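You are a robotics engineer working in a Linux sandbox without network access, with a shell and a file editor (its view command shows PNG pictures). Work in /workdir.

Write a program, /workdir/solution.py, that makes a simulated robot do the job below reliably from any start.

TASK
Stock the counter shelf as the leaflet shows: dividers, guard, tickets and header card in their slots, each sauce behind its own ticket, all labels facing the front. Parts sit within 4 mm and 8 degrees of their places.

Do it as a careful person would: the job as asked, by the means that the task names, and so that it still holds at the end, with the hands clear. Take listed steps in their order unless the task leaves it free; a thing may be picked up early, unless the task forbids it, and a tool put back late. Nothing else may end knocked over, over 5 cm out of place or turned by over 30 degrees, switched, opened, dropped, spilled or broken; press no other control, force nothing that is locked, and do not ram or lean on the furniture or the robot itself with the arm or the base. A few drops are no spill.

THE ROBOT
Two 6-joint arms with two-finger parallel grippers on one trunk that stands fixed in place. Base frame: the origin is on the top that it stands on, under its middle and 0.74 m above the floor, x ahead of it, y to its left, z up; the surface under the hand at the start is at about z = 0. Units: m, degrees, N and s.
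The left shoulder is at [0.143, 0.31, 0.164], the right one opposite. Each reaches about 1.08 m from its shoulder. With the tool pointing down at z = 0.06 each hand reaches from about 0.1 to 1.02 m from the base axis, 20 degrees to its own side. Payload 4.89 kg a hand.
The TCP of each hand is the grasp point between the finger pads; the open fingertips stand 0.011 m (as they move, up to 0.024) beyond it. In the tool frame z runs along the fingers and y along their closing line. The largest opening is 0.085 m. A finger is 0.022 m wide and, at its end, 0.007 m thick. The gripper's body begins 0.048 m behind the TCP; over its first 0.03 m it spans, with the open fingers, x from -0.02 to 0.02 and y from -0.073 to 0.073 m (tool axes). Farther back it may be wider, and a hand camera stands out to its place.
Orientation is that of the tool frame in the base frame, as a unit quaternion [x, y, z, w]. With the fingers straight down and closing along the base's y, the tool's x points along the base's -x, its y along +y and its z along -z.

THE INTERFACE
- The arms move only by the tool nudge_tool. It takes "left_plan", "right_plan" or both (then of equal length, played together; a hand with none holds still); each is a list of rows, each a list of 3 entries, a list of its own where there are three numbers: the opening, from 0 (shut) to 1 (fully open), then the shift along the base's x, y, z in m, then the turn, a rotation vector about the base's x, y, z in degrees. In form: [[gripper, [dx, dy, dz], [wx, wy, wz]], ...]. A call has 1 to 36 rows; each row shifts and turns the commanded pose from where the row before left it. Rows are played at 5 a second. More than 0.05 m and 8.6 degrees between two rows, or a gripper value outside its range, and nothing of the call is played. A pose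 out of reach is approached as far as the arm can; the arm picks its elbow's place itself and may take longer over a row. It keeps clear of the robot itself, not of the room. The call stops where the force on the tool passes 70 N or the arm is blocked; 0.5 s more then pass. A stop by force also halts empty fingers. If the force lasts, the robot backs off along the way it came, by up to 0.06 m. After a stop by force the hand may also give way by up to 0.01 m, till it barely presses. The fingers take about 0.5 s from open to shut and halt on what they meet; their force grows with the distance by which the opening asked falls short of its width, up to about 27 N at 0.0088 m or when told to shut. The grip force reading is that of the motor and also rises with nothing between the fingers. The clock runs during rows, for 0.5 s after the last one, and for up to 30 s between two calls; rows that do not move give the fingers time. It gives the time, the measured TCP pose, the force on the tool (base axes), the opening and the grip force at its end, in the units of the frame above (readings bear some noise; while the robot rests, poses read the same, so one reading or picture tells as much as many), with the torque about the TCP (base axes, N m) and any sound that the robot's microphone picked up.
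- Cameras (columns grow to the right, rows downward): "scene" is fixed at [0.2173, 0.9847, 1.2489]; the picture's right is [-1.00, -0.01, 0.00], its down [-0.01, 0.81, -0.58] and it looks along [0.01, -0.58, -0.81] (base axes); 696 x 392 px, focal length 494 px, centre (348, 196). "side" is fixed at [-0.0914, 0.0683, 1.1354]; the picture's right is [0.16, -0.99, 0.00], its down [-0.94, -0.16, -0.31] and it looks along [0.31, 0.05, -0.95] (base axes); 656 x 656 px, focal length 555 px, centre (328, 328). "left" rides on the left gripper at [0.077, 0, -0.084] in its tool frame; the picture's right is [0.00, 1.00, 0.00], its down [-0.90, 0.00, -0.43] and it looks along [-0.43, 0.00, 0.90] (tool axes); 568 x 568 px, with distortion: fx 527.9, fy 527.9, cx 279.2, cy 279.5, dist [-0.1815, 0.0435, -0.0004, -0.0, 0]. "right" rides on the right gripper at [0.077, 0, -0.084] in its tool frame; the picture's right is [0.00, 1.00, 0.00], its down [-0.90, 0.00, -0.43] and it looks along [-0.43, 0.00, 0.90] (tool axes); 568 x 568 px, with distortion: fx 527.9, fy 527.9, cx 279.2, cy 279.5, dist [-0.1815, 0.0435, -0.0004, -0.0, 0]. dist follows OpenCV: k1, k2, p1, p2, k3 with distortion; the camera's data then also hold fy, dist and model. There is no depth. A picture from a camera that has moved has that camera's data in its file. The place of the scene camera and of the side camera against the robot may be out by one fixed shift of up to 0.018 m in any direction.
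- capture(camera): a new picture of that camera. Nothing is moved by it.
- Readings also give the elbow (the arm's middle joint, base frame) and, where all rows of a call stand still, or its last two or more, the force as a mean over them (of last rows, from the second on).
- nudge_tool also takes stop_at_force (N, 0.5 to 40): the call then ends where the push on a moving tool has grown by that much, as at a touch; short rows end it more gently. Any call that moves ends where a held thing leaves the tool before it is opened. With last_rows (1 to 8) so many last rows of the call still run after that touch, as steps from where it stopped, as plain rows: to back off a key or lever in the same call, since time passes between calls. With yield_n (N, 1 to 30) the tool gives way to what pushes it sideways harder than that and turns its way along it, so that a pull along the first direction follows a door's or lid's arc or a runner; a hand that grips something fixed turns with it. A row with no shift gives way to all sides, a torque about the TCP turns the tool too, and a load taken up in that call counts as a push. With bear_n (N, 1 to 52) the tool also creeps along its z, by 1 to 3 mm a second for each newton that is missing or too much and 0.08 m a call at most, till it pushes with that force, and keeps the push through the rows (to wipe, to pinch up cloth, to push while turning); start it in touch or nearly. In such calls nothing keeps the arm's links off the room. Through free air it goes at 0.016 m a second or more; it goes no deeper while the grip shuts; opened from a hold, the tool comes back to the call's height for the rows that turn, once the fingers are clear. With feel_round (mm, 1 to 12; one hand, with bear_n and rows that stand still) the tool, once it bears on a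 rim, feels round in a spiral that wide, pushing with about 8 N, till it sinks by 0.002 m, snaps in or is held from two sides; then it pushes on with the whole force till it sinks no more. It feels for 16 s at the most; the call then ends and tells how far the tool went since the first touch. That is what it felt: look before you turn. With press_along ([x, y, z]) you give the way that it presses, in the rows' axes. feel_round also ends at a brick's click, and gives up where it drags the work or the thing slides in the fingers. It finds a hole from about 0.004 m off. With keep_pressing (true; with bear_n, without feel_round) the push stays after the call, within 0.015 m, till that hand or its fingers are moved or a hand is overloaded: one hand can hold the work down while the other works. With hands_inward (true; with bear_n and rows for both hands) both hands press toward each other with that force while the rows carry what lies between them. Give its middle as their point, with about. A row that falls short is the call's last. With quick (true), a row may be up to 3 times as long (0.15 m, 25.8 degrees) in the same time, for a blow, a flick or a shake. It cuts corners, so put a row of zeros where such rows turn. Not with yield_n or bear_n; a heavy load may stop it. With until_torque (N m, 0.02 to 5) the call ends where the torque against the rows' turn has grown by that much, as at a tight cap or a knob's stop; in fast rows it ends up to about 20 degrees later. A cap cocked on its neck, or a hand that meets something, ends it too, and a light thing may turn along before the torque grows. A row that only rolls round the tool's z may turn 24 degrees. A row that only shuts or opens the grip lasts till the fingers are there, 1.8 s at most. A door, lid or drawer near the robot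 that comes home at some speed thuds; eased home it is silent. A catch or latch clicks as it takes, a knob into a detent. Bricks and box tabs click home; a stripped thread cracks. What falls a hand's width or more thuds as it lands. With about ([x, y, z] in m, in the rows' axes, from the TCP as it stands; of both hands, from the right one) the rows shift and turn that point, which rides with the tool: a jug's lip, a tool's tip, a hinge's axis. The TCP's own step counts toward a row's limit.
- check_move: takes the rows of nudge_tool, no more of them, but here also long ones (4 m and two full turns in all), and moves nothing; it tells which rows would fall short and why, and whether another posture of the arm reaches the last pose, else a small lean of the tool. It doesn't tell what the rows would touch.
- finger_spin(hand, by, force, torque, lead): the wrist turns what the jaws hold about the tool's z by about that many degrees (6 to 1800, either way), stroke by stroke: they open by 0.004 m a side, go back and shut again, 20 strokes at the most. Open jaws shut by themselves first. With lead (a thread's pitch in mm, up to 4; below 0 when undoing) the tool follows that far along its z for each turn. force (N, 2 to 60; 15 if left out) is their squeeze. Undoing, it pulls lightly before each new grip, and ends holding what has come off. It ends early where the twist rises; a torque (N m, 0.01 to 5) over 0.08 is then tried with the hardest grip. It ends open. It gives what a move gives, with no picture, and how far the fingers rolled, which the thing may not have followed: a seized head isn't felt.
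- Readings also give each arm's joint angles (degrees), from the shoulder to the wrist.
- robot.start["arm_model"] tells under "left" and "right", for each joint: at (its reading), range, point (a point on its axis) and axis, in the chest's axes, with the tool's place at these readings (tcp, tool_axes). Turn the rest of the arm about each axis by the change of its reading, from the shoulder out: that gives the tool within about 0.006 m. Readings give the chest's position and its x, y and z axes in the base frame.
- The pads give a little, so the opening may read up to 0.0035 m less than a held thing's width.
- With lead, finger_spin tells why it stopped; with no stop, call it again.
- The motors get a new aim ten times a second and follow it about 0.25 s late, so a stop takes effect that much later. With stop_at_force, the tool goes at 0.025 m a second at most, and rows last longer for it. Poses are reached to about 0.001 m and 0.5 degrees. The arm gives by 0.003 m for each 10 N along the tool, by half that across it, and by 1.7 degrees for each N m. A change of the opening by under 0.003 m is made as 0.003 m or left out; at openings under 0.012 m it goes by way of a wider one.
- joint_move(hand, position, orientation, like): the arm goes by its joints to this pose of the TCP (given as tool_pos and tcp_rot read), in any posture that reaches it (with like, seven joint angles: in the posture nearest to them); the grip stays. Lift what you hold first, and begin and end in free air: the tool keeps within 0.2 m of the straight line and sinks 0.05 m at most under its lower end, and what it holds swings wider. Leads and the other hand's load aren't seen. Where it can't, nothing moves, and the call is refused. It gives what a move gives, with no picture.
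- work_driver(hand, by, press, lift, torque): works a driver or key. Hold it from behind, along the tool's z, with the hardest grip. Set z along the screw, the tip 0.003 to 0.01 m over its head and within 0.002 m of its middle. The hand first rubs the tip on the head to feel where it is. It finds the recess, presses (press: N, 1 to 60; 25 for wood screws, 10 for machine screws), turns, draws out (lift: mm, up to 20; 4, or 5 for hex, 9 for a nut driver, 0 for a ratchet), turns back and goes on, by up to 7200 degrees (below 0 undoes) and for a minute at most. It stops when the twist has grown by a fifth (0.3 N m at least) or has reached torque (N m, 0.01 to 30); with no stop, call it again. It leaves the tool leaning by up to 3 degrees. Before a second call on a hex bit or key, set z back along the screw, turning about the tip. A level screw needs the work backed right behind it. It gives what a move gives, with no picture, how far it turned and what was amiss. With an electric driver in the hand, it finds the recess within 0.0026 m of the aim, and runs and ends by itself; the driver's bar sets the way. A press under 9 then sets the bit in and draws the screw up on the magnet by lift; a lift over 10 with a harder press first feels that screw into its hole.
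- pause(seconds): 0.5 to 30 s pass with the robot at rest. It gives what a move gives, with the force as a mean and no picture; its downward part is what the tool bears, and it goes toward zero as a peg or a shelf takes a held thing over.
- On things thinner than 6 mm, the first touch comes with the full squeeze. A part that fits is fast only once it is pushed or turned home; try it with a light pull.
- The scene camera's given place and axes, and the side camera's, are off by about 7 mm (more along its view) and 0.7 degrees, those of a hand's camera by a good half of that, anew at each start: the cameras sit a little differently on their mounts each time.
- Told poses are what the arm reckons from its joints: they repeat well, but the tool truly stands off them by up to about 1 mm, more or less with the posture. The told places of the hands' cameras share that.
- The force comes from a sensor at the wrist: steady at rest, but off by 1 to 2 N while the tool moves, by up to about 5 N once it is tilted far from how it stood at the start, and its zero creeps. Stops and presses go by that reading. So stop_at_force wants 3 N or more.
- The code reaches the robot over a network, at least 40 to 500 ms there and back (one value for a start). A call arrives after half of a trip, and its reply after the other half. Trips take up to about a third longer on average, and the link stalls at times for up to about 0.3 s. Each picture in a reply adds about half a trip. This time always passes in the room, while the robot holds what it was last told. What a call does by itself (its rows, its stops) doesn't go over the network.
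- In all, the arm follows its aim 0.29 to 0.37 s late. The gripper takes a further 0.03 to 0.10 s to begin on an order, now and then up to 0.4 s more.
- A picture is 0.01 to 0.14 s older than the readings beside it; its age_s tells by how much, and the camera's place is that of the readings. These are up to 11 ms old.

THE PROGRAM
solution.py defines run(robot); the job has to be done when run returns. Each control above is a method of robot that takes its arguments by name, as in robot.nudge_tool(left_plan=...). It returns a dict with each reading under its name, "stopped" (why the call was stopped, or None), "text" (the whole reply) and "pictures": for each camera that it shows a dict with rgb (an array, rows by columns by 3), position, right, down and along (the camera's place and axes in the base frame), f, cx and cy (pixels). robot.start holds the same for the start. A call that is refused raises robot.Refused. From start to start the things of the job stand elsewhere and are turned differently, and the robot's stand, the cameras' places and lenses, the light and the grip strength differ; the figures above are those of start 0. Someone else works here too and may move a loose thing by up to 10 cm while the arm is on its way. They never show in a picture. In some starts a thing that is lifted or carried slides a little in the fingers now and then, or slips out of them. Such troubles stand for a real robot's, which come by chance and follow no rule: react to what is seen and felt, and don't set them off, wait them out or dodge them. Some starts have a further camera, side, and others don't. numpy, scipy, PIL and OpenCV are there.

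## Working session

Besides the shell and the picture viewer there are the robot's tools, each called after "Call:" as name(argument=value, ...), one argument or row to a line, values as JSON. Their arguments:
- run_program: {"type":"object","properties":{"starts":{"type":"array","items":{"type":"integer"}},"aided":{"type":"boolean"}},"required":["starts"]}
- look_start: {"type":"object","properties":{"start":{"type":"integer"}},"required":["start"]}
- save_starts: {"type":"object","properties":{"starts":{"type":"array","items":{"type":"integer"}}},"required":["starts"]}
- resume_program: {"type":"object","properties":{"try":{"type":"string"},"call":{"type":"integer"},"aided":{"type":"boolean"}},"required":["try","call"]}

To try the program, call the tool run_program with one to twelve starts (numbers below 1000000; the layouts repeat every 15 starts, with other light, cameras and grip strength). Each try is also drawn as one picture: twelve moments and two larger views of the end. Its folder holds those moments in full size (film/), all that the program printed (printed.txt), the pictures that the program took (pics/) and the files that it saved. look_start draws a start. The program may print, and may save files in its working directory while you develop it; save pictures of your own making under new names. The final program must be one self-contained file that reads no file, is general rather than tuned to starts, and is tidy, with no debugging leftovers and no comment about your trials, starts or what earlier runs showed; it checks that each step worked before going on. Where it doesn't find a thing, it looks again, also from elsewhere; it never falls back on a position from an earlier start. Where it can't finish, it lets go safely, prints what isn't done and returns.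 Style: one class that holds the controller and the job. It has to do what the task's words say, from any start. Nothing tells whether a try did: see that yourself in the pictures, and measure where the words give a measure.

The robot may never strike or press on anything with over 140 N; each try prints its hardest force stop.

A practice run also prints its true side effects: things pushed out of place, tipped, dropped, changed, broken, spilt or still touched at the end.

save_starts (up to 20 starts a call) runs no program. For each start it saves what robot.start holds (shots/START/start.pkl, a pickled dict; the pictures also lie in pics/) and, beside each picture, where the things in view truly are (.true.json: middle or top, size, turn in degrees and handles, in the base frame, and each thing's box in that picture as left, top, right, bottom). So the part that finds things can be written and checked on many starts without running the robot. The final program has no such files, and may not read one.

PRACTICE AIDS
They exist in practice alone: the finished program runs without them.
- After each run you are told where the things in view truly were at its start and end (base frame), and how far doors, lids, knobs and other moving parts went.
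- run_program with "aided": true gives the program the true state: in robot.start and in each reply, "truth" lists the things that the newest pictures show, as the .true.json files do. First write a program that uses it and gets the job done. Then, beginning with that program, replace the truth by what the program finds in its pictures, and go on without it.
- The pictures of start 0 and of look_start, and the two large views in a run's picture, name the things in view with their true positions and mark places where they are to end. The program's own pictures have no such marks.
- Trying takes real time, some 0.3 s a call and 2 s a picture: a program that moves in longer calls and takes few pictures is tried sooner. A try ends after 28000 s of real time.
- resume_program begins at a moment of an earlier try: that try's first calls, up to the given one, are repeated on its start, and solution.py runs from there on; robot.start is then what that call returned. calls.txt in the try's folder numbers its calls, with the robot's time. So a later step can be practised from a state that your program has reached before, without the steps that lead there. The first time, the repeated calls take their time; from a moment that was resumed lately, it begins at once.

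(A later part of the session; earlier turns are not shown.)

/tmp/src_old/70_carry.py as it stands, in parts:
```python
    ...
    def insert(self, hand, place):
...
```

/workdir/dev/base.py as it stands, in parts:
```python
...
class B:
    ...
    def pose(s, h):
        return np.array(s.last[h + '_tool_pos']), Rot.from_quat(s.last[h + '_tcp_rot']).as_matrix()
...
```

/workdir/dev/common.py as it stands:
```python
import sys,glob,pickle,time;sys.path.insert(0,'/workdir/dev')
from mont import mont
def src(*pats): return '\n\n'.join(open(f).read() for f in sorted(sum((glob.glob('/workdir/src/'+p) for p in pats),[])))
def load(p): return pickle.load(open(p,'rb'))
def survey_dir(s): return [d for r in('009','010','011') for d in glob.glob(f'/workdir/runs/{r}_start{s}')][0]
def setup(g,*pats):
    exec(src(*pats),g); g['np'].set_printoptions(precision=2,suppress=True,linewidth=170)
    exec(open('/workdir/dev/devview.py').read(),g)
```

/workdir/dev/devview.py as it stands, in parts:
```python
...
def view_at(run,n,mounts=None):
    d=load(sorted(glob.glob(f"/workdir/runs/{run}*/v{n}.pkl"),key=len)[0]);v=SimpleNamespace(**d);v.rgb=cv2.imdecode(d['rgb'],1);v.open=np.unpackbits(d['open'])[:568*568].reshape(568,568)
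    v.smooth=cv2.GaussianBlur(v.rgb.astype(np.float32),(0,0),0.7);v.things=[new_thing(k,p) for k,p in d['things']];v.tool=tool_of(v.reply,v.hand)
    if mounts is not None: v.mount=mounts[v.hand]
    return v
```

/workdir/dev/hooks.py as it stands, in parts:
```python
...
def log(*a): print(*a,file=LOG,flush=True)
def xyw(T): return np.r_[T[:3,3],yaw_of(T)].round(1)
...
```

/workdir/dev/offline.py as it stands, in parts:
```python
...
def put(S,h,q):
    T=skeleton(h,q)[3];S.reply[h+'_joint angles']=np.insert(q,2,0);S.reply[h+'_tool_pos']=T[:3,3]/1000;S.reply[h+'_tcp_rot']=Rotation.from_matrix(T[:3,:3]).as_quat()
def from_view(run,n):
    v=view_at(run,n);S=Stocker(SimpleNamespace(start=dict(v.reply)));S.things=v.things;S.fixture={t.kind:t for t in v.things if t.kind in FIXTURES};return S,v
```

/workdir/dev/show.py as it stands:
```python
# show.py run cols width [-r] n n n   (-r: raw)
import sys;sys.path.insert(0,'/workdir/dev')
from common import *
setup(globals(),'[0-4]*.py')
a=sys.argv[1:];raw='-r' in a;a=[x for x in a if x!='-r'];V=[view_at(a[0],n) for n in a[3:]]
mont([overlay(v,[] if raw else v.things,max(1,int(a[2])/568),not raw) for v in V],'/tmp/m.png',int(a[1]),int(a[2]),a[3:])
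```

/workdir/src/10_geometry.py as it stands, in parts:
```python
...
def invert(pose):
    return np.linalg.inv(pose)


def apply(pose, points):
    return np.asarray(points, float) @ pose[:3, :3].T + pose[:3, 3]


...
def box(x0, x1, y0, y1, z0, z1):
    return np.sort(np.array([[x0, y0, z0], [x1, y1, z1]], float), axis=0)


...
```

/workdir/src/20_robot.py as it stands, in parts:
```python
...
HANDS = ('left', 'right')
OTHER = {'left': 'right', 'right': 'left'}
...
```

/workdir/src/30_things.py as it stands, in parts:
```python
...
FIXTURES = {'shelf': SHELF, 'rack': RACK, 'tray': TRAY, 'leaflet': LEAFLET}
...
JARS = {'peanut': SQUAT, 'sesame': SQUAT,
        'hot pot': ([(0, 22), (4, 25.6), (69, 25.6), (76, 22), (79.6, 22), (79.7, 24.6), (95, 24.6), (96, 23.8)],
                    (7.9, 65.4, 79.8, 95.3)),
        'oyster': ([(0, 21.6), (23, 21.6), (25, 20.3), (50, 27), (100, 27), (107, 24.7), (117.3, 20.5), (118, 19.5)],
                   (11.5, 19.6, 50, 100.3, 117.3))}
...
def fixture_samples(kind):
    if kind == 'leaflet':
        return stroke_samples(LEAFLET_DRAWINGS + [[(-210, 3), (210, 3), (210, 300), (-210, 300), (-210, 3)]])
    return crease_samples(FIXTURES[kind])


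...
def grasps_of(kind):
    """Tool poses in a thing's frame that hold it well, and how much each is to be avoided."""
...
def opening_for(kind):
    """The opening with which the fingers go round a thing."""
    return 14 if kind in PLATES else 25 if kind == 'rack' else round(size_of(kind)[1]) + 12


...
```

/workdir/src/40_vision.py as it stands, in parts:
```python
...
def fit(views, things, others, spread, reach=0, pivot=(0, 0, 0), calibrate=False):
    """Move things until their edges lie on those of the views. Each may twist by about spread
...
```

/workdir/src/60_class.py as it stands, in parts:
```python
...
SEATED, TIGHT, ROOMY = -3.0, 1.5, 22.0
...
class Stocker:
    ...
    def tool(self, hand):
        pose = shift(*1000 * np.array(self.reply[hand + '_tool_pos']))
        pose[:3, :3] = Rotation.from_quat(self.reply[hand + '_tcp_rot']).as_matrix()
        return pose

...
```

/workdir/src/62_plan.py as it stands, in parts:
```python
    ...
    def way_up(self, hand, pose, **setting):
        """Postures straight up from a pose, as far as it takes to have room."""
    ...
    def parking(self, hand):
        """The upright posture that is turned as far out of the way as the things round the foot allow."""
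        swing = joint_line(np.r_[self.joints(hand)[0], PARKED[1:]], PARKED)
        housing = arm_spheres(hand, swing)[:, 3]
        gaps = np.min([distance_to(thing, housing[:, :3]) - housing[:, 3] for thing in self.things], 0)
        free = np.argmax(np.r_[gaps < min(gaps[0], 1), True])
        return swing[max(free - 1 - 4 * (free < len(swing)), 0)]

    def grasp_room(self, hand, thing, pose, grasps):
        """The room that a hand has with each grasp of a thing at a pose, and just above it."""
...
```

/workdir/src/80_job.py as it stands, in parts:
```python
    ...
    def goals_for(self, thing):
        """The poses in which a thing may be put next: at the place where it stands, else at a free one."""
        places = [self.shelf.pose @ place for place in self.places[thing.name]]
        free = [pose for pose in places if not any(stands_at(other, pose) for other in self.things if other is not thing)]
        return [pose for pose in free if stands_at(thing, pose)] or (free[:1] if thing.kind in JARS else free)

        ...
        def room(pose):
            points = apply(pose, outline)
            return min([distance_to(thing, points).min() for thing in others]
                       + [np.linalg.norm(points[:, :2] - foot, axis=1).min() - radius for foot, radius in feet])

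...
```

View /tmp/m.png

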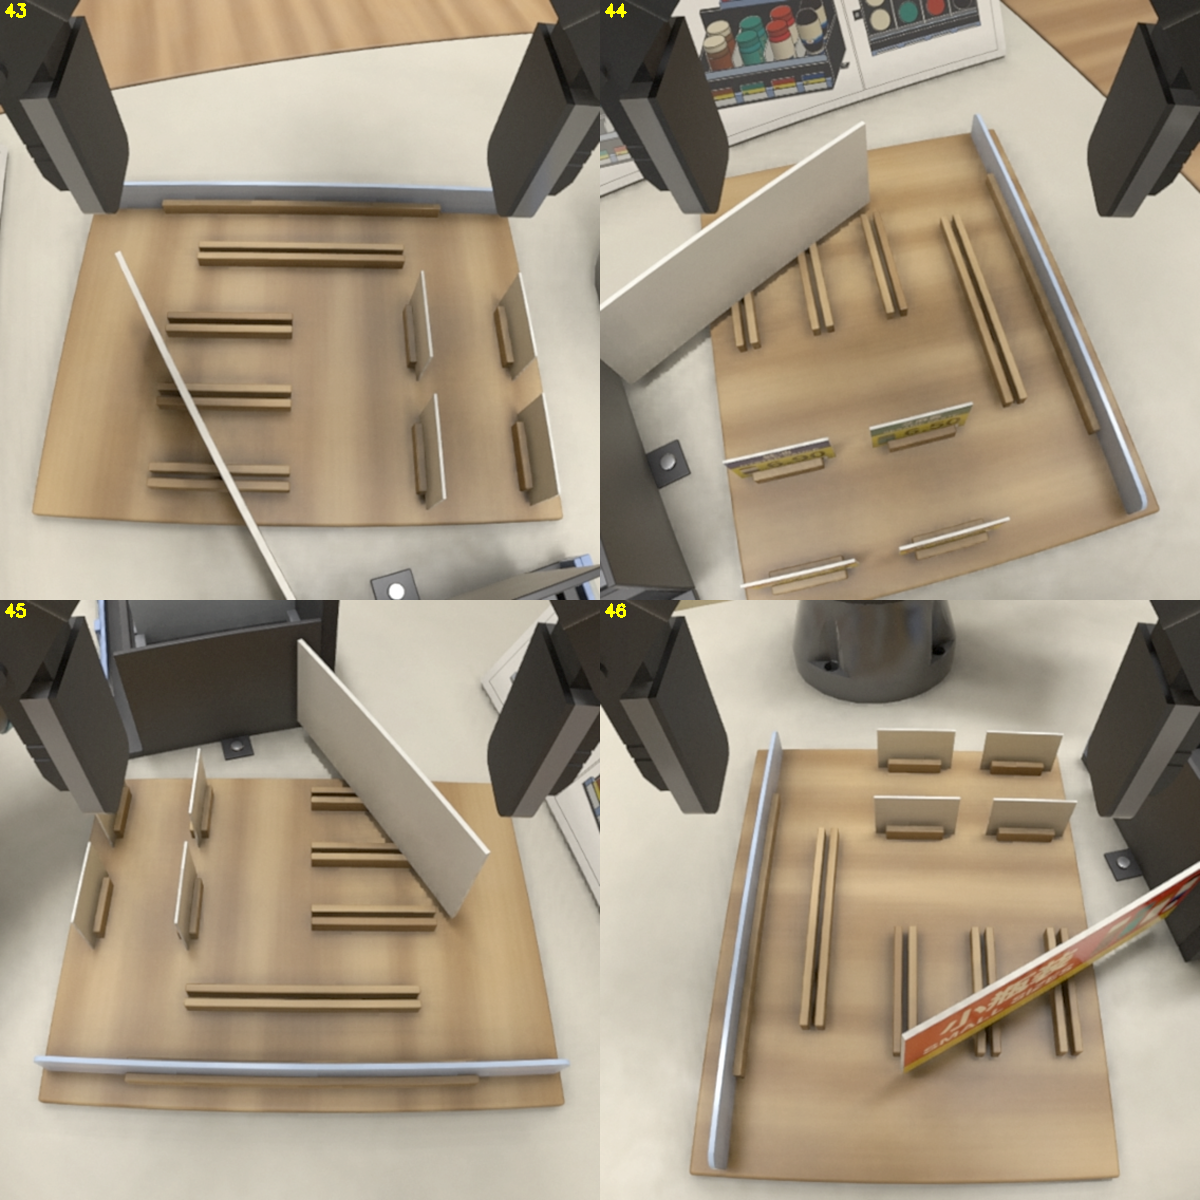

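```bash
cd /workdir; cat dev/grips.py; cat dev/mock.py; ls runs | tail -60 | tr '\n' ' '
```

```text
import sys,re;sys.path.insert(0,'/workdir/dev')
from common import *
setup(globals(),'[0-4]*.py')
def cases():
  for d in sorted(glob.glob('/workdir/runs/019_start[03]')+glob.glob('/workdir/runs/020_*')):
    run=d.split('/')[-1];L=open(d+'/log.txt').read()
    for m in re.finditer(r'refit \[v(\d+)\] rack = ([\d.]+).*\n< refit \[v\d+\] ([a-z ]+) = ([\d.]+) \[ *(\S+) +(\S+)',L):
        v=view_at(run+'/../'+run,int(m[1]));k=m[3].split()[-1];c=np.array([float(m[5]),float(m[6])])
        t=min((t for t in v.things if t.kind==k),key=lambda t:np.linalg.norm(t.pose[:2,3]-c))
        yield run,int(m[1]),v,t,float(m[2]),float(m[4]),c
def err(v,t,pose=None):
    pose=t.pose if pose is None else pose
    c=apply(pose,[0,0,size_of(t.kind)[2]/2]);L=[x for x in v.truth if t.kind in x['name']]
    if not L: return np.zeros(3)
    x=min(L,key=lambda x:np.linalg.norm(1000*np.array(x['centre'])-c));return (c-1000*np.array(x['centre']))@pose[:3,:3]
if __name__=='__main__':
  last=None
  for run,n,v,t,mr,mt,c in cases():
    p0=t.pose;old=p0.copy();old[:2,3]=c
    fit([v],[t],v.things,[1.5,1.5,.3,2,0,1],12);(cnt,m),=fit([v],[t],v.things,np.zeros(6),0)
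    if run!=last: print('\n'+run,end=': ');last=run
    print(f'{t.kind[0]}{v.hand[0]} {err(v,t,p0)[1]:.1f}|{err(v,t,old)[1]:.1f}({mt:.1f})|{err(v,t)[1]:.1f}({m:.1f})',end='  ')
# planning-only run of the whole job on a layout
import sys;sys.path.insert(0,'/workdir/dev')
from offline import *
class Fake:
    class Refused(Exception): pass
    def check_move(s,**k):
        (n,r),=k.items();assert 1<=len(r)<=36;return {'text':'ok'}
class M(Stocker):
    worst=99;rowsn=0
    def play(s,hand,poses,rest=2,**o):
        s.rowsn+=len(poses)+rest+3
        for a,b in zip([s.aim[hand],*poses],poses):
            m,w=step_between(a,b);assert np.linalg.norm(m)<50 and np.linalg.norm(w)<8.6,(m,w)
        q=joints_for(hand,np.array(poses));assert np.isfinite(q).all()
        s.aim[hand]=poses[-1];put(s,hand,q[-1]);s.reply[hand+'_opening']=max(s.grip[hand],s.w.get(hand,0))/1000
        if s.load[hand]: s.load[hand][0].pose=poses[-1]@invert(s.load[hand][1])
        return True
    def grip_on(s,hand,t,g):
        s.w[hand]=0;Stocker.grip_on(s,hand,t,g);s.w[hand]=(12 if t.kind=='rack' else size_of(t.kind)[1]);s.reply[hand+'_opening']=s.w[hand]/1000
    def park(s,hand):
        try: Stocker.park(s,hand)
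        except RuntimeError:
            st=s.setting(hand);up=s.way_up(hand,s.aim[hand],**st);b=s.last_way[hand]
            print('PARK',hand,s.joints(hand),s.joints(OTHER[hand]),'room up',s.room(hand,up,**st),'goal',s.room(hand,s.parking(hand)[None],**st),'back',s.room(hand,b,**st).round(),b[-1],b[0]);raise
    def holds(s,h,t): return True
    def picture(s,hand): s.rowsn+=3;return SimpleNamespace(tool=s.tool(hand),camera=s.tool(hand)@CAMERA)
    def refit(s,*a): return 1
    def sight(s,hand,least):
        e=(s.tool(OTHER[hand])@CAMERA);t=s.load[hand][0];d=apply(invert(t.pose),e[:3,3]);s.o+=f'({np.linalg.norm(d):.0f},{np.degrees(np.arccos(unit(d)[2])):.0f},{np.degrees(np.arctan2(d[0],abs(d[1]))):.0f}) ';return True
    def seat_plate(s,hand,goal): return s.creep(hand,goal@s.load[hand][1])
    seat_guard=seat_ticket=seat_jar=seat_plate
    def read_label(s,*a): return 9
    def shelf_picture(s,h): return s.picture(h)
    def find_fixture(s,k,v): return s.fixture[k]
    def review_tray(s): s.o+=f'tray{len(s.review("tray",(-135,-45,45,135)))} '
    def deliver(s,p): s.o+=f'{p.thing.name[:3]}:{p.hand[0]}{180-tilt_of(p.grasp):.0f}';Stocker.deliver(s,p)
    def slide_rack(s,p):
        a=s.fixture['rack'].pose;Stocker.slide_rack(s,p);s.o+=f'SLIDE{(xyw(s.fixture["rack"].pose)-xyw(a))[[0,1,3]]} '
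for n in map(int,sys.argv[1:]):
    S,job=world(n);S.__class__=M;S.w={};S.o=f'{n}: ';S.robot=Fake();t0=time.time()
    for t,k in zip(job[5:9],SAUCES): t.name=k+' ticket'
    S.rack_home=S.fixture['rack'].pose
    try:
        for h in HANDS:
            S.park(OTHER[h]);S.o+=str(sum(S.face(h,apply(S.shelf.pose,[-15,y,60]),d,[a],subject=S.shelf) for y,d,a in((0,340,135),(60,215,75),(0,300,0),(-60,215,-75),(0,340,-135))))
        S.o+=' L%d '%len(S.look_round(S.fixture['leaflet'],[135,0,75],260,[90],45));S.o+='R%d '%len(S.review('rack',(-90,0,90,180)))
        for names in STEPS:
            if names[0] in JARS: S.review_tray()
            S.complete(names)
        S.o+=f'I{[apply(invert(S.shelf.pose),v.camera[:3,3]).round().tolist() for v in S.withdraw() or S.look_round(S.shelf,[-20,0,70],330,(50,0,-50),42)]}';S.withdraw()
    except RuntimeError as e: S.o+=f'!!{e}'
    print(S.o.replace('. ',' '),round(time.time()-t0),'s cpu',S.rowsn//5,'s',flush=True)
018_start11 018_start12 018_start14 018_start2 018_start4 018_start7 018_start8 018_start9 019_start0 019_start13 019_start3 019_start5 020_start0 020_start1 020_start10 020_start12 020_start13 020_start14 020_start2 020_start4 020_start5 020_start6 020_start7 020_start8 021_start3 021_start4 022_start15 022_start17 022_start18 022_start19 022_start20 022_start21 022_start23 022_start24 022_start26 022_start27 022_start28 022_start29 023_start16 023_start17 023_start22 023_start25 024_start30 024_start31 024_start33 024_start34 024_start35 024_start36 025_start32 025_start37 025_start38 025_start39 025_start40 025_start41 025_start42 025_start43 025_start44 025_start45 025_start46 025_start49 
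```

```bash
cd /workdir; cat > /tmp/a.py <<'E'
import sys;sys.path.insert(0,'/workdir/dev')
from offline import *
S,v=from_view('025_start41',116)
for h in HANDS: put(S,h,S.parking(h)); S.aim[h]=S.tool(h)
for t in S.things:
    if t.kind in JARS: print(t.kind,xyw(t.pose))
j=[t for t in S.things if t.kind=='sesame' and t.pose[2,3]<10][0]
G,c=grasps_of('sesame')
print('in tray',apply(invert(S.fixture['tray'].pose),j.pose[:3,3]))
goal=S.goals_for(j)[0];print(xyw(goal))
for h in HANDS:
    r=S.grasp_room(h,j,j.pose,G);r2=S.grasp_room(h,j,goal,G)
    print(h,(r>TIGHT).sum(),np.nanmax(r),(r2>TIGHT).sum(),((r>TIGHT)&(r2>TIGHT)).sum())
    for k in np.flatnonzero((r>TIGHT))[:40]:
        st=dict(opening=opening_for(j.kind),idle=S.parking(OTHER[h]),load=(j,G[k]))
        up=S.way_up(h,j.pose@G[k],**st)
        print('  ',k//8*10,(-30,-20,-10,0,10,20,30,45)[k%8],r[k].round(1),r2[k].round(1),len(up),S.room(h,up,**st).round(1)[:6],S.room(h,up,high=True,**st).round(1)[:8])
E
python3 /tmp/a.py
```

```text
hot pot [367.  -15.9  50.3 -88.6]
hot pot [310.9 -16.4  50.3 -89.2]
oyster [366.  -93.1  50.3 -92.7]
oyster [309.5 -91.8  50.3 -90.7]
peanut [366.8 136.2  50.4 -89.6]
peanut [309.8 135.7  50.4 -90.2]
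sesame [367.   60.3  50.4 -85.7]
sesame [230.7 430.1   4.  -37. ]
in tray [-93.9 100.1   4. ]
[309.3  59.6  50.4 -90.1]
left 53 36.81351131154604 72 1
   0 20 21.2 -11.8 13 [-7.  -5.3 -2.  10.  22.  34. ] [-11.   -7.   -5.3  -1.    4.    4.3   4.6   4.9]
   0 30 34.4 -11.8 13 [-7.  -5.3 -2.  10.  22.  34. ] [-11.   -7.   -5.3  -1.    4.    4.3   4.6   4.9]
   0 45 33.6 -11.8 13 [-7.  -5.3 -2.  10.  22.  34. ] [-11.   -7.   -5.3  -1.    4.    4.3   4.6   4.9]
   10 20 25.7 -12.9 13 [-7.  -5.3 -2.  10.  22.  34. ] [-11.   -7.   -5.3  -1.    4.    4.3   4.6   4.9]
   10 30 34.8 -13.7 13 [-7.  -5.3 -2.  10.  22.  34. ] [-11.   -7.   -5.3  -1.    4.    4.3   4.6   4.9]
   10 45 34.1 -13.7 13 [-7.  -5.3 -2.  10.  22.  34. ] [-11.   -7.   -5.3  -1.    4.    4.3   4.6   4.9]
   20 20 29.2 -12.0 13 [-7.  -5.3 -2.  10.  22.  34. ] [-11.   -7.   -5.3  -1.    4.    4.3   4.6   4.9]
   20 30 35.5 -12.1 13 [-7.  -5.3 -2.  10.  22.  34. ] [-11.   -7.   -5.3  -1.    4.    4.3   4.6   4.9]
   20 45 34.8 -12.1 13 [-7.  -5.3 -2.  10.  22.  34. ] [-11.   -7.   -5.3  -1.    4.    4.3   4.6   4.9]
   30 20 31.8 -7.6 13 [-7.  -5.3 -2.  10.  22.  34. ] [-11.   -7.   -5.3  -1.    4.    4.3   4.6   4.9]
   30 30 36.2 -7.8 13 [-7.  -5.3 -2.  10.  22.  34. ] [-11.   -7.   -5.3  -1.    4.    4.3   4.6   4.9]
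   30 45 35.4 -8.7 13 [-7.  -5.3 -2.  10.  22.  34. ] [-11.   -7.   -5.3  -1.    4.    4.3   4.6   4.9]
   40 20 33.4 -3.2 13 [-7.  -5.3 -2.  10.  22.  34. ] [-11.   -7.   -5.3  -1.    4.    4.3   4.6   4.9]
   40 30 36.6 -5.4 13 [-7.  -5.3 -2.  10.  22.  34. ] [-11.   -7.   -5.3  -1.    4.    4.3   4.6   4.9]
   40 45 27.4 -11.6 13 [-7.  -5.3 -2.  10.  22.  34. ] [-11.   -7.   -5.3  -1.    4.    4.3   4.6   4.9]
   50 20 34.1 1.6 13 [-7.  -5.3 -2.  10.  22.  34. ] [-11.   -7.   -5.3  -1.    4.    4.3   4.6   4.9]
   50 30 36.8 -4.5 13 [-7.  -5.3 -2.  10.  22.  34. ] [-11.   -7.   -5.3  -1.    4.    4.3   4.6   4.9]
   50 45 9.4 -20.2 13 [-7.  -5.3 -2.  10.  22.  34. ] [-11.   -7.   -5.3  -1.    4.    4.3   4.6   4.9]
   60 20 14.1 0.4 13 [-7.  -5.3 -2.  10.  22.  34. ] [-11.   -7.   -5.3  -1.    4.    4.3   4.6   4.9]
   60 30 35.5 -4.6 13 [-7.  -5.3 -2.  10.  22.  34. ] [-11.   -7.   -5.3  -1.    4.    4.3   4.6   4.9]
   70 30 30.0 -8.3 13 [-7.  -5.3 -2.  10.  22.  34. ] [-11.   -7.   -5.3  -1.    4.    4.3   4.6   4.9]
   80 30 18.1 -11.6 19 [-7.  -5.3 -2.  10.  22.  17.2] [-11.   -7.   -5.3  -1.    4.    4.3   4.6   4.9]
   150 -30 11.3 -4.7 13 [-7.  -5.3 -2.  10.  22.  34. ] [-11.   -7.   -5.3  -1.    4.    4.3   4.6   4.9]
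   150 -20 3.4 -4.6 13 [-7.  -5.3 -2.  10.  22.  34. ] [-11.   -7.   -5.3  -1.    4.    4.3   4.6   4.9]
   160 -30 20.8 -8.5 13 [-7.  -5.3 -2.  10.  22.  34. ] [-11.   -7.   -5.3  -1.    4.    4.3   4.6   4.9]
   160 -20 10.0 -9.1 13 [-7.  -5.3 -2.  10.  22.  34. ] [-11.   -7.   -5.3  -1.    4.    4.3   4.6   4.9]
   170 -30 23.2 -8.5 13 [-7.  -5.3 -2.  10.  22.  34. ] [-11.   -7.   -5.3  -1.    4.    4.3   4.6   4.9]
   170 -20 16.0 -9.1 13 [-7.  -5.3 -2.  10.  22.  34. ] [-11.   -7.   -5.3  -1.    4.    4.3   4.6   4.9]
   180 -30 19.5 -11.8 13 [-7.  -5.3 -2.  10.  22.  34. ] [-11.   -7.   -5.3  -1.    4.    4.3   4.6   4.9]
   180 -20 21.2 -11.8 13 [-7.  -5.3 -2.  10.  22.  34. ] [-11.   -7.   -5.3  -1.    4.    4.3   4.6   4.9]
   190 -30 16.1 -13.7 13 [-7.  -5.3 -2.  10.  22.  34. ] [-11.   -7.   -5.3  -1.    4.    4.3   4.6   4.9]
   190 -20 21.0 -12.9 13 [-7.  -5.3 -2.  10.  22.  34. ] [-11.   -7.   -5.3  -1.    4.    4.3   4.6   4.9]
   200 -30 13.0 -12.1 13 [-7.  -5.3 -2.  10.  22.  34. ] [-11.   -7.   -5.3  -1.    4.    4.3   4.6   4.9]
   200 -20 17.3 -12.0 13 [-7.  -5.3 -2.  10.  22.  34. ] [-11.   -7.   -5.3  -1.    4.    4.3   4.6   4.9]
   210 -30 10.1 -7.8 13 [-7.  -5.3 -2.  10.  22.  34. ] [-11.   -7.   -5.3  -1.    4.    4.3   4.6   4.9]
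   210 -20 13.8 -7.6 13 [-7.  -5.3 -2.  10.  22.  34. ] [-11.   -7.   -5.3  -1.    4.    4.3   4.6   4.9]
   220 -30 7.4 -5.4 13 [-7.  -5.3 -2.  10.  22.  34. ] [-11.   -7.   -5.3  -1.    4.    4.3   4.6   4.9]
   220 -20 10.5 -3.2 13 [-7.  -5.3 -2.  10.  22.  34. ] [-11.   -7.   -5.3  -1.    4.    4.3   4.6   4.9]
   220 -10 6.4 -1.3 13 [-7.  -5.3 -2.   6.8  6.2  8.5] [-11.   -7.   -5.3  -1.    4.    4.3   4.6   4.9]
   230 -30 4.9 -100.0 13 [-7.  -5.3 -2.  10.  22.  34. ] [-11.   -7.   -5.3  -1.    4.    4.3   4.6   4.9]
right 115 37.0 79 37
   0 0 8.4 -10.8 10 [-7.  -5.3 -2.  10.  11.6 11.6] [-11.   -7.   -5.3  -1.    4.    4.3   4.6   4.9]
   0 10 33.5 -11.8 13 [-7.  -5.3 -2.  10.  22.  34. ] [-11.   -7.   -5.3  -1.    4.    4.3   4.6   4.9]
   0 20 34.7 -11.8 13 [-7.  -5.3 -2.  10.  22.  34. ] [-11.   -7.   -5.3  -1.    4.    4.3   4.6   4.9]
   0 30 23.7 -11.8 13 [-7.  -5.3 -2.  10.  22.  34. ] [-11.   -7.   -5.3  -1.    4.    4.3   4.6   4.9]
   10 0 8.4 -10.8 10 [-7.  -5.3 -2.  10.  11.6 11.6] [-11.   -7.   -5.3  -1.    4.    4.3   4.6   4.9]
   10 10 36.6 -11.8 13 [-7.  -5.3 -2.  10.  22.  34. ] [-11.   -7.   -5.3  -1.    4.    4.3   4.6   4.9]
   10 20 35.6 -12.9 13 [-7.  -5.3 -2.  10.  22.  34. ] [-11.   -7.   -5.3  -1.    4.    4.3   4.6   4.9]
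   10 30 33.3 -13.7 13 [-7.  -5.3 -2.  10.  22.  34. ] [-11.   -7.   -5.3  -1.    4.    4.3   4.6   4.9]
   20 10 37.0 -11.8 12 [-7.  -5.3 -2.  10.  22.  34. ] [-11.   -7.   -5.3  -1.    4.    4.3   4.6   4.9]
   20 20 36.2 -12.0 12 [-7.  -5.3 -2.  10.  22.  34. ] [-11.   -7.   -5.3  -1.    4.    4.3   4.6   4.9]
   20 30 35.5 -12.1 13 [-7.  -5.3 -2.  10.  22.  34. ] [-11.   -7.   -5.3  -1.    4.    4.3   4.6   4.9]
   20 45 8.5 -12.1 13 [-7.  -5.3 -2.  10.  22.  34. ] [-11.   -7.   -5.3  -1.    4.    4.3   4.6   4.9]
   30 10 31.4 -7.3 10 [-7.  -5.3 -2.  10.  22.  33.1] [-11.   -7.   -5.3  -1.    4.    4.3   4.6   4.9]
   30 20 36.9 -7.6 9 [-7.  -5.3 -2.  10.  22.  34. ] [-11.   -7.   -5.3  -1.    4.    4.3   4.6   4.9]
   30 30 30.5 -7.8 7 [-7.  -5.3 -2.  10.  22.  22.3] [-11.   -7.   -5.3  -1.    4.    4.3   4.6]
   40 10 23.7 -1.3 8 [-7.  -5.3 -2.  10.  22.  23.1] [-11.   -7.   -5.3  -1.    4.    4.3   4.6   4.9]
   50 10 12.4 4.5 6 [-7.  -5.3 -2.  10.  12.7  6.6] [-11.   -7.   -5.3  -1.    4.    4.3]
   70 0 8.4 6.4 10 [-7.  -5.3 -2.  10.  11.6 11.6] [-11.   -7.   -5.3  -1.    4.    4.3   4.6   4.9]
   80 -30 7.3 4.2 13 [-7.  -5.3 -2.  10.  16.8 21.4] [-11.   -7.   -5.3  -1.    4.    4.3   4.6   4.9]
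   80 -20 18.8 4.7 13 [-7.  -5.3 -2.  10.  22.  34. ] [-11.   -7.   -5.3  -1.    4.    4.3   4.6   4.9]
   80 -10 23.2 4.7 13 [-7.  -5.3 -2.  10.  22.  34. ] [-11.   -7.   -5.3  -1.    4.    4.3   4.6   4.9]
   80 0 8.4 4.9 10 [-7.  -5.3 -2.  10.  11.6 11.6] [-11.   -7.   -5.3  -1.    4.    4.3   4.6   4.9]
   90 -30 3.4 5.3 13 [-7.  -5.3 -2.   7.9 15.4 25.5] [-11.   -7.   -5.3  -1.    4.    4.3   4.6   4.9]
   90 -20 21.0 5.4 13 [-7.  -5.3 -2.  10.  22.  34. ] [-11.   -7.   -5.3  -1.    4.    4.3   4.6   4.9]
   90 -10 29.6 5.4 13 [-7.  -5.3 -2.  10.  22.  34. ] [-11.   -7.   -5.3  -1.    4.    4.3   4.6   4.9]
   90 0 8.4 5.5 10 [-7.  -5.3 -2.  10.  11.6 11.6] [-11.   -7.   -5.3  -1.    4.    4.3   4.6   4.9]
   100 -30 8.6 1.2 13 [-7.  -5.3 -2.  10.  20.3 27. ] [-11.   -7.   -5.3  -1.    4.    4.3   4.6   4.9]
   100 -20 19.0 4.1 13 [-7.  -5.3 -2.  10.  22.  34. ] [-11.   -7.   -5.3  -1.    4.    4.3   4.6   4.9]
   100 -10 35.0 4.5 13 [-7.  -5.3 -2.  10.  22.  34. ] [-11.   -7.   -5.3  -1.    4.    4.3   4.6   4.9]
   100 0 8.4 4.9 10 [-7.  -5.3 -2.  10.  11.6 11.6] [-11.   -7.   -5.3  -1.    4.    4.3   4.6   4.9]
   110 -30 22.1 -0.1 13 [-7.  -5.3 -2.  10.  22.  33.8] [-11.   -7.   -5.3  -1.    4.    4.3   4.6   4.9]
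   110 -20 24.5 2.0 13 [-7.  -5.3 -2.  10.  22.  34. ] [-11.   -7.   -5.3  -1.    4.    4.3   4.6   4.9]
   110 -10 32.5 4.4 13 [-7.  -5.3 -2.  10.  22.  34. ] [-11.   -7.   -5.3  -1.    4.    4.3   4.6   4.9]
   110 0 8.4 6.3 10 [-7.  -5.3 -2.  10.  11.6 11.6] [-11.   -7.   -5.3  -1.    4.    4.3   4.6   4.9]
   120 -30 35.1 -4.2 13 [-7.  -5.3 -2.  10.  22.  34. ] [-11.   -7.   -5.3  -1.    4.    4.3   4.6   4.9]
   120 -20 36.0 0.5 13 [-7.  -5.3 -2.  10.  22.  34. ] [-11.   -7.   -5.3  -1.    4.    4.3   4.6   4.9]
   120 -10 36.4 5.1 13 [-7.  -5.3 -2.  10.  22.  34. ] [-11.   -7.   -5.3  -1.    4.    4.3   4.6   4.9]
   120 0 8.4 9.5 10 [-7.  -5.3 -2.  10.  11.6 11.6] [-11.   -7.   -5.3  -1.    4.    4.3   4.6   4.9]
   130 -30 30.8 -4.8 13 [-7.  -5.3 -2.  10.  22.  34. ] [-11.   -7.   -5.3  -1.    4.    4.3   4.6   4.9]
   130 -20 36.0 1.1 13 [-7.  -5.3 -2.  10.  22.  34. ] [-11.   -7.   -5.3  -1.    4.    4.3   4.6   4.9]
```

```bash
cd /workdir; cat > /tmp/a.py <<'E'
import sys;sys.path.insert(0,'/workdir/dev')
from offline import *
for n in (116,):
    S,v=from_view('025_start41',n)
    for t in v.truth: print(t)
E
python3 /tmp/a.py; python3 dev/show.py 025_start41 2 600  113 114 115 116
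```

```text
{'name': 'shelf divider', 'centre': [0.339, -0.056, 0.074], 'size': [0.131, 0.003, 0.048], 'yaw': 0.0, 'tilt': 0, 'foot_top_z': [0.05, 0.098]}
{'name': 'shelf divider', 'centre': [0.339, 0.02, 0.074], 'size': [0.131, 0.003, 0.048], 'yaw': 0.0, 'tilt': 0, 'foot_top_z': [0.05, 0.098]}
{'name': 'shelf divider', 'centre': [0.339, 0.096, 0.074], 'size': [0.131, 0.003, 0.048], 'yaw': 0.0, 'tilt': 0, 'foot_top_z': [0.05, 0.098]}
{'name': 'front guard', 'centre': [0.27, 0.021, 0.064], 'size': [0.302, 0.003, 0.027], 'yaw': -90.0, 'tilt': 0, 'foot_top_z': [0.05, 0.077]}
{'name': 'header card', 'centre': [0.411, 0.02, 0.188], 'size': [0.2, 0.003, 0.075], 'yaw': -90.0, 'tilt': 0, 'foot_top_z': [0.15, 0.225]}
{'name': 'peanut butter price ticket', 'centre': [0.236, 0.133, 0.028], 'size': [0.056, 0.002, 0.04], 'yaw': -90.0, 'tilt': 0, 'foot_top_z': [0.008, 0.048]}
{'name': 'sesame paste price ticket', 'centre': [0.237, 0.058, 0.028], 'size': [0.056, 0.002, 0.04], 'yaw': -90.0, 'tilt': 0, 'foot_top_z': [0.008, 0.048]}
{'name': 'hot pot dip price ticket', 'centre': [0.237, -0.018, 0.028], 'size': [0.056, 0.002, 0.04], 'yaw': -90.0, 'tilt': 0, 'foot_top_z': [0.008, 0.048]}
{'name': 'oyster sauce price ticket', 'centre': [0.236, -0.094, 0.028], 'size': [0.056, 0.002, 0.04], 'yaw': -90.0, 'tilt': 0, 'foot_top_z': [0.008, 0.048]}
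{'name': 'small sesame paste jar', 'centre': [0.231, 0.429, 0.044], 'size': [0.052, 0.052, 0.08], 'yaw': -36.0, 'tilt': 0, 'foot_top_z': [0.004, 0.084]}
{'name': 'small peanut butter jar', 'centre': [0.367, 0.134, 0.09], 'size': [0.052, 0.052, 0.08], 'yaw': -88.0, 'tilt': 0, 'foot_top_z': [0.05, 0.13]}
{'name': 'small hot pot dip jar', 'centre': [0.367, -0.018, 0.098], 'size': [0.051, 0.051, 0.096], 'yaw': -89.0, 'tilt': 0, 'foot_top_z': [0.05, 0.146]}
{'name': 'small peanut butter jar', 'centre': [0.309, 0.134, 0.09], 'size': [0.052, 0.052, 0.08], 'yaw': -91.0, 'tilt': 0, 'foot_top_z': [0.05, 0.13]}
{'name': 'small sesame paste jar', 'centre': [0.367, 0.058, 0.09], 'size': [0.052, 0.052, 0.08], 'yaw': -88.0, 'tilt': 0, 'foot_top_z': [0.05, 0.13]}
{'name': 'small hot pot dip jar', 'centre': [0.311, -0.018, 0.098], 'size': [0.051, 0.051, 0.096], 'yaw': -89.0, 'tilt': 0, 'foot_top_z': [0.05, 0.146]}
{'name': 'small oyster sauce bottle', 'centre': [0.366, -0.094, 0.109], 'size': [0.054, 0.054, 0.118], 'yaw': -92.0, 'tilt': 0, 'foot_top_z': [0.05, 0.168]}
```

View /tmp/m.png

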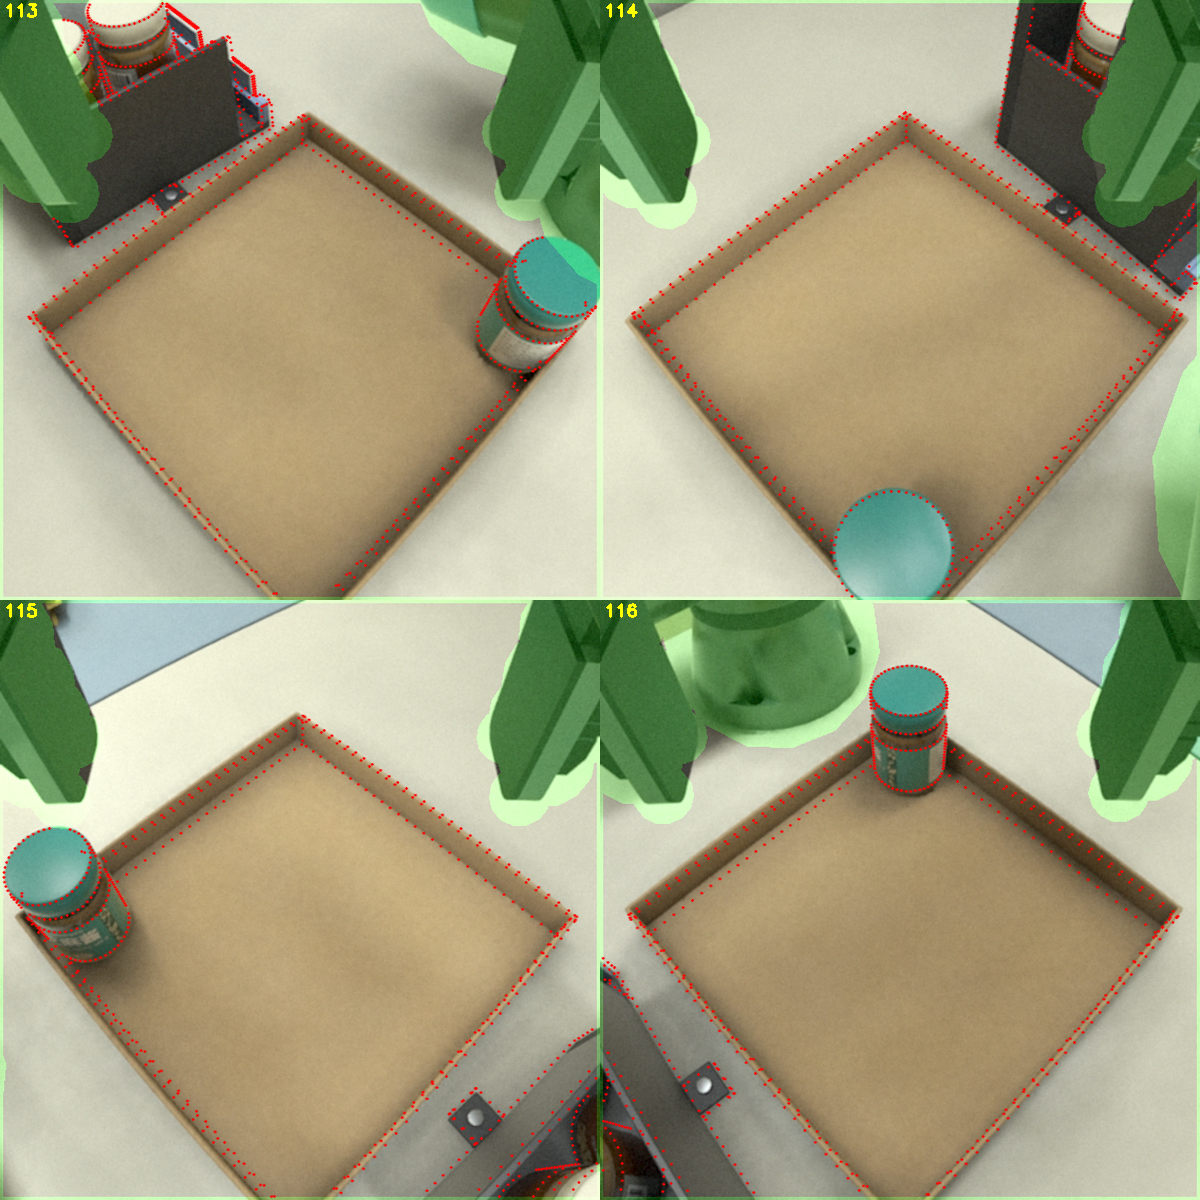

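```bash
cd /workdir; grep -l -i tray shots/*/pics/*.true.json 2>/dev/null | head -3; python3 - <<'E'
import json,glob
seen=set()
for f in glob.glob('/workdir/shots/*/pics/*.true.json')+glob.glob('/workdir/shots/*/*.true.json'):
    d=json.load(open(f))
    for t in (d if isinstance(d,list) else d.get('things',[])):
        seen.add((t.get('name'),str(t.get('size'))))
for s in sorted(seen): print(s)
E
cat > /tmp/a.py <<'E'
import sys;sys.path.insert(0,'/workdir/dev')
from offline import *
import offline
g=vars(offline)
def tray(a,b,w,h,f):
    return np.array([box(-a,a,-b,b,0,f)]+[p for s in(-1,1) for p in (box(-a,a,s*(b-w),s*b,f,h),box(s*(a-w),s*a,-b+w,b-w,f,h))])
for run,ns in (('025_start41',(113,114,115,116)),):
  V=[view_at(run,n) for n in ns]
  T=[t for t in V[-1].things if t.kind=='tray'][0];p0=T.pose
  def score(P):
    FIXTURES['tray']=tray(*P);fixture_samples.cache_clear();T.pose=p0
    fit(V,[T],V[-1].things,[5,5,0,0,0,1],14);return fit(V,[T],V[-1].things,[1,1,0,0,0,.3],0)[0][1]
  P=np.array([125,125,3,30,4.])
  for it in range(2):
    for k,R in enumerate((np.arange(122,131),np.arange(122,131),np.arange(2,6,.5),np.arange(26,36),np.arange(2,6))):
        s=[score(np.r_[P[:k],r,P[k+1:]]) for r in R];P[k]=R[np.argmax(s)];print(k,np.round(s,2),P)
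  score(P);print(xyw(T.pose))
E
python3 /tmp/a.py
```

```text
('front guard', '[0.302, 0.003, 0.027]')
('header card', '[0.2, 0.003, 0.075]')
('hot pot dip price ticket', '[0.056, 0.002, 0.04]')
('oyster sauce price ticket', '[0.056, 0.002, 0.04]')
('peanut butter price ticket', '[0.056, 0.002, 0.04]')
('sesame paste price ticket', '[0.056, 0.002, 0.04]')
('shelf divider', '[0.131, 0.003, 0.048]')
('small hot pot dip jar', '[0.051, 0.051, 0.096]')
('small oyster sauce bottle', '[0.054, 0.054, 0.118]')
('small peanut butter jar', '[0.052, 0.052, 0.08]')
('small sesame paste jar', '[0.052, 0.052, 0.08]')
0 [0.6  0.6  0.62 0.74 0.62 0.62 0.55 0.54 0.52] [125. 125.   3.  30.   4.]
1 [0.69 0.6  0.69 0.74 0.67 0.69 0.57 0.61 0.55] [125. 125.   3.  30.   4.]
2 [0.67 0.73 0.74 0.64 0.51 0.43 0.41 0.45] [125. 125.   3.  30.   4.]
3 [0.61 0.62 0.63 0.69 0.74 0.7  0.63 0.66 0.67 0.6 ] [125. 125.   3.  30.   4.]
4 [0.59 0.73 0.74 0.73] [125. 125.   3.  30.   4.]
0 [0.6  0.6  0.62 0.74 0.62 0.62 0.55 0.54 0.52] [125. 125.   3.  30.   4.]
1 [0.69 0.6  0.69 0.74 0.67 0.69 0.57 0.61 0.55] [125. 125.   3.  30.   4.]
2 [0.67 0.73 0.74 0.64 0.51 0.43 0.41 0.45] [125. 125.   3.  30.   4.]
3 [0.61 0.62 0.63 0.69 0.74 0.7  0.63 0.66 0.67 0.6 ] [125. 125.   3.  30.   4.]
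4 [0.59 0.73 0.74 0.73] [125. 125.   3.  30.   4.]
[330.2 342.1   0.    5.3]
```

```bash
cd /workdir; cat > /tmp/a.py <<'E'
import sys,re;sys.path.insert(0,'/workdir/dev')
from offline import *
def tray(a,b,w,h,f):
    return np.array([box(-a,a,-b,b,0,f)]+[p for s in(-1,1) for p in (box(-a,a,s*(b-w),s*b,f,h),box(s*(a-w),s*a,-b+w,b-w,f,h))])
for d in sorted(glob.glob('/workdir/runs/025_*')+glob.glob('/workdir/runs/024_*')):
  run=d.split('/')[-1];L=open(d+'/log.txt').read()
  if '> review_tray' not in L: continue
  ns=re.findall(r'pic (\d+)',L.split('> review_tray')[1].split('< review_tray')[0])[:4]
  V=[view_at(run,n) for n in ns];N=view_at(run,int(ns[-1])+1).things
  T=[t for t in N if t.kind=='tray'][0];p0=T.pose
  def score(P):
    FIXTURES['tray']=tray(*P);fixture_samples.cache_clear();T.pose=p0
    fit(V,[T],N,[5,5,0,0,0,1],14);return fit(V,[T],N,[1,1,0,0,0,.3],0)[0][1]
  print(run,np.round([score([a,a,3,30,4]) for a in (119,122,124,125,126,128)],2))
E
python3 /tmp/a.py
```

```text
024_start30 [0.49 0.54 0.58 0.79 0.54 0.43]
024_start33 [0.37 0.49 0.55 0.68 0.49 0.38]
024_start35 [0.4  0.48 0.56 0.74 0.54 0.43]
024_start36 [0.34 0.46 0.54 0.55 0.53 0.37]
025_start32 [0.43 0.59 0.59 0.73 0.53 0.42]
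025_start38 [0.39 0.41 0.5  0.67 0.54 0.4 ]
025_start39 [0.34 0.36 0.46 0.67 0.49 0.4 ]
025_start40 [0.37 0.4  0.56 0.72 0.52 0.37]
025_start41 [0.41 0.47 0.56 0.74 0.56 0.45]
025_start42 [0.38 0.42 0.58 0.67 0.49 0.38]
025_start43 [0.43 0.49 0.58 0.83 0.51 0.47]
025_start44 [0.39 0.55 0.56 0.75 0.46 0.41]
025_start45 [0.42 0.5  0.54 0.73 0.5  0.44]
025_start46 [0.37 0.42 0.54 0.74 0.5  0.37]
025_start49 [0.42 0.48 0.56 0.73 0.5  0.37]
```

```bash
cd /workdir; for f in runs/0{19,20,21,22,23,24,25}_*/log.txt; do grep -B1 "has slipped" $f | grep " play" | sed "s|^|$(dirname $f | cut -d/ -f2) |" | sed -E 's/T \[[^]]*\]//; s/F \[[^]]*\]//; s/ +/ /g' | cut -c1-190; grep "deliver the .* has slipped" $f | cut -c1-60; done
```

```text
020_start12 play r n55 t428 [410. -32.1 248.3] err [ -79.6 -426.2 -59.1] [ 0.73 -1.14 74.56] op 0.0 stopped in row 6 (right hand): the held thing left the tool 
020_start12 play r n70 t569 [269. -51.6 153. ] err [ 69.1 -455.5 29.8] [-0.18 0.03 74.67] op 0.0 stopped in row 8 (right hand): the held thing left the tool 
!! deliver the header has slipped out of the fingers
!! deliver the guard has slipped out of the fingers
022_start15 play r n26 t304 [283.1 119.4 120.1] err [ -20.8 -271.8 60.5] [ 0.55 -0.11 7.72] op 0.0 stopped in row 7 (right hand): the held thing left the tool 
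022_start15 play l n5 t554 [ 216.3 -305.4 65.9] err [-0.7 -0.2 -0.2] [-0.03 -0.13 -0.32] op 0.0 {'stop_at_force': 15} stopped in row 7 (left hand): the held thing left the tool 
!! deliver the divider has slipped out of the fingers
!! deliver the guard has slipped out of the fingers
022_start23 play r n31 t192 [332.8 48. 121.2] err [ 40.1 -435. 34.6] [ 0.08 -0.23 -3.4 ] op 0.0 stopped in row 6 (right hand): the held thing left the tool 
022_start23 play l n27 t333 [332.5 -28. 119.9] err [ 43.3 -311.3 64.6] [ 0.54 -0.12 -3.52] op 0.0 stopped in row 6 (left hand): the held thing left the tool 
!! deliver the divider has slipped out of the fingers
!! deliver the divider has slipped out of the fingers
022_start24 play r n41 t377 [410.1 -30.3 248.8] err [-100.5 -409.2 -59.6] [ 0.01 -0.35 86.93] op 0.0 stopped in row 6 (right hand): the held thing left the tool 
!! deliver the header has slipped out of the fingers
023_start17 play l n5 t843 [ 183.8 -318.4 66. ] err [ 0.3 0.3 -0. ] [ 0.05 -0. 0.21] op 0.0 {'stop_at_force': 15} stopped in row 7 (left hand): the held thing left the tool 
!! deliver the guard has slipped out of the fingers
024_start30 play l n35 t1121 [261.4 4.6 220.4] err [ 83.1 363.1 11.3] [-0.01 -0.37 12.09] op 0.0 stopped in row 6 (left hand): the held thing left the tool 
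024_start30 play r n5 t1212 [345.6 367.1 131.5] err [0.9 0.9 2.1] [ 0.1 0.35 -0.01] op 48.8 {'stop_at_force': 15} 
024_start30 play l n54 t1826 [319.1 232.8 194.6] err [ 28.3 309.8 5. ] [ -0.13 0.18 -107.2 ] op 0.0 stopped in row 6 (left hand): the held thing left the tool 
!! deliver the oyster has slipped out of the fingers
!! deliver the oyster has slipped out of the fingers
!! deliver the peanut has slipped out of the fingers
024_start36 play l n68 t1757 [366.6 7.6 194.9] err [-56.5 327.1 15.6] [-0.57 0.14 -5.98] op 0.0 stopped in row 6 (left hand): the held thing left the tool 
024_start36 play r n27 t1850 [366.5 7.7 195.5] err [-52.9 340.4 31.1] [ 0.36 -0.18 -7.13] op 0.0 stopped in row 8 (right hand): the held thing left the tool 
!! deliver the sesame has slipped out of the fingers
!! deliver the sesame has slipped out of the fingers
025_start37 play r n56 t433 [ 409.3 -130.5 259.3] err [ 11.5 -237.8 0.2] [ 0.09 0.01 -148.19] op 0.0 stopped in row 30 (right hand): the held thing left the tool 
!! deliver the header has slipped out of the fingers
025_start40 play r n37 t206 [330.8 -54. 131.3] err [ 39.8 -412.8 25.4] [ -0.12 -0.13 -12.59] op 0.0 stopped in row 6 (right hand): the held thing left the tool 
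!! deliver the divider has slipped out of the fingers
025_start41 play r n28 t1097 [367.3 59.5 206.4] err [-116.2 347. 25.3] [ 0.45 0.24 52.74] op 0.0 stopped in row 9 (right hand): the held thing left the tool 
!! deliver the sesame has slipped out of the fingers
025_start42 play r n28 t276 [332.5 -29.1 131.9] err [ 72.5 -334.7 15.2] [ -0.06 -0.12 -14.91] op 0.0 stopped in row 5 (right hand): the held thing left the tool 
!! deliver the divider has slipped out of the fingersgrep: runs/021_*/log.txt: No such file or directory
grep: runs/021_*/log.txt: No such file or directory
```

```bash
cd /workdir; cat > /tmp/a.py <<'E'
import re,glob,numpy as np
for f in sorted(glob.glob('/workdir/runs/02[0-5]_*/log.txt')):
    L=open(f).read();o=[]
    for blk in L.split('> deliver ')[1:]:
        m=re.match(r'([a-z ]+) (left|right) tilt (\d+) at \[([^]]*)\]',blk);g=np.array(m[4].split(),float)
        s=re.search(r'sight .*?= True.*grasp \[([^]]*)\]',blk)
        if 'slipped' in blk.split('> recover')[0]: o.append(f'{m[1][:3]}{"T" if "ticket" in m[1] else ""}:DROP');continue
        if not s: continue
        h=np.array(s[1].split(),float)
        if h[2]-g[2]>2.5: o.append(f'{m[1][:3]}{"T" if "ticket" in m[1] else ""}:{h[2]-g[2]:.0f}')
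    print(f.split('/')[-2],' '.join(o))
E
python3 /tmp/a.py
```

```text
020_start0 
020_start1 
020_start10 
020_start12 hea:DROP gua:DROP
020_start13 
020_start14 
020_start2 
020_start4 
020_start5 
020_start6 
020_start7 
020_start8 
022_start15 div:4 div:DROP hea:4 gua:DROP sesT:6
022_start17 
022_start18 hotT:7 oys:4
022_start19 
022_start20 
022_start21 sesT:3
022_start23 div:DROP div:DROP div:14 oys:13 hot:5
022_start24 hea:DROP sesT:3 oysT:8 ses:9
022_start26 
022_start27 div:5 hea:7 oys:5 ses:6
022_start28 
022_start29 peaT:4 hotT:3 oys:3 ses:7
023_start16 
023_start17 div:8 hea:5 gua:3 gua:DROP peaT:4
023_start22 
023_start25 div:9 div:5 ses:4
024_start30 div:14 hotT:4 oysT:4 oys:DROP oys:DROP oys:9 hot:3 pea:DROP
024_start31 div:9
024_start33 
024_start34 
024_start35 div:5
024_start36 div:4 oysT:9 oys:8 ses:DROP ses:DROP
025_start32 peaT:4 hot:4
025_start37 div:8 div:7 hea:DROP
025_start38 hea:13 gua:5 peaT:4 oys:15 hot:5
025_start39 div:6 sesT:9
025_start40 div:DROP gua:4 oys:6 hot:4
025_start41 ses:DROP ses:10
025_start42 div:DROP
025_start43 div:4
025_start44 
025_start45 div:7 gua:4 peaT:3 oys:7
025_start46 
025_start49 
```

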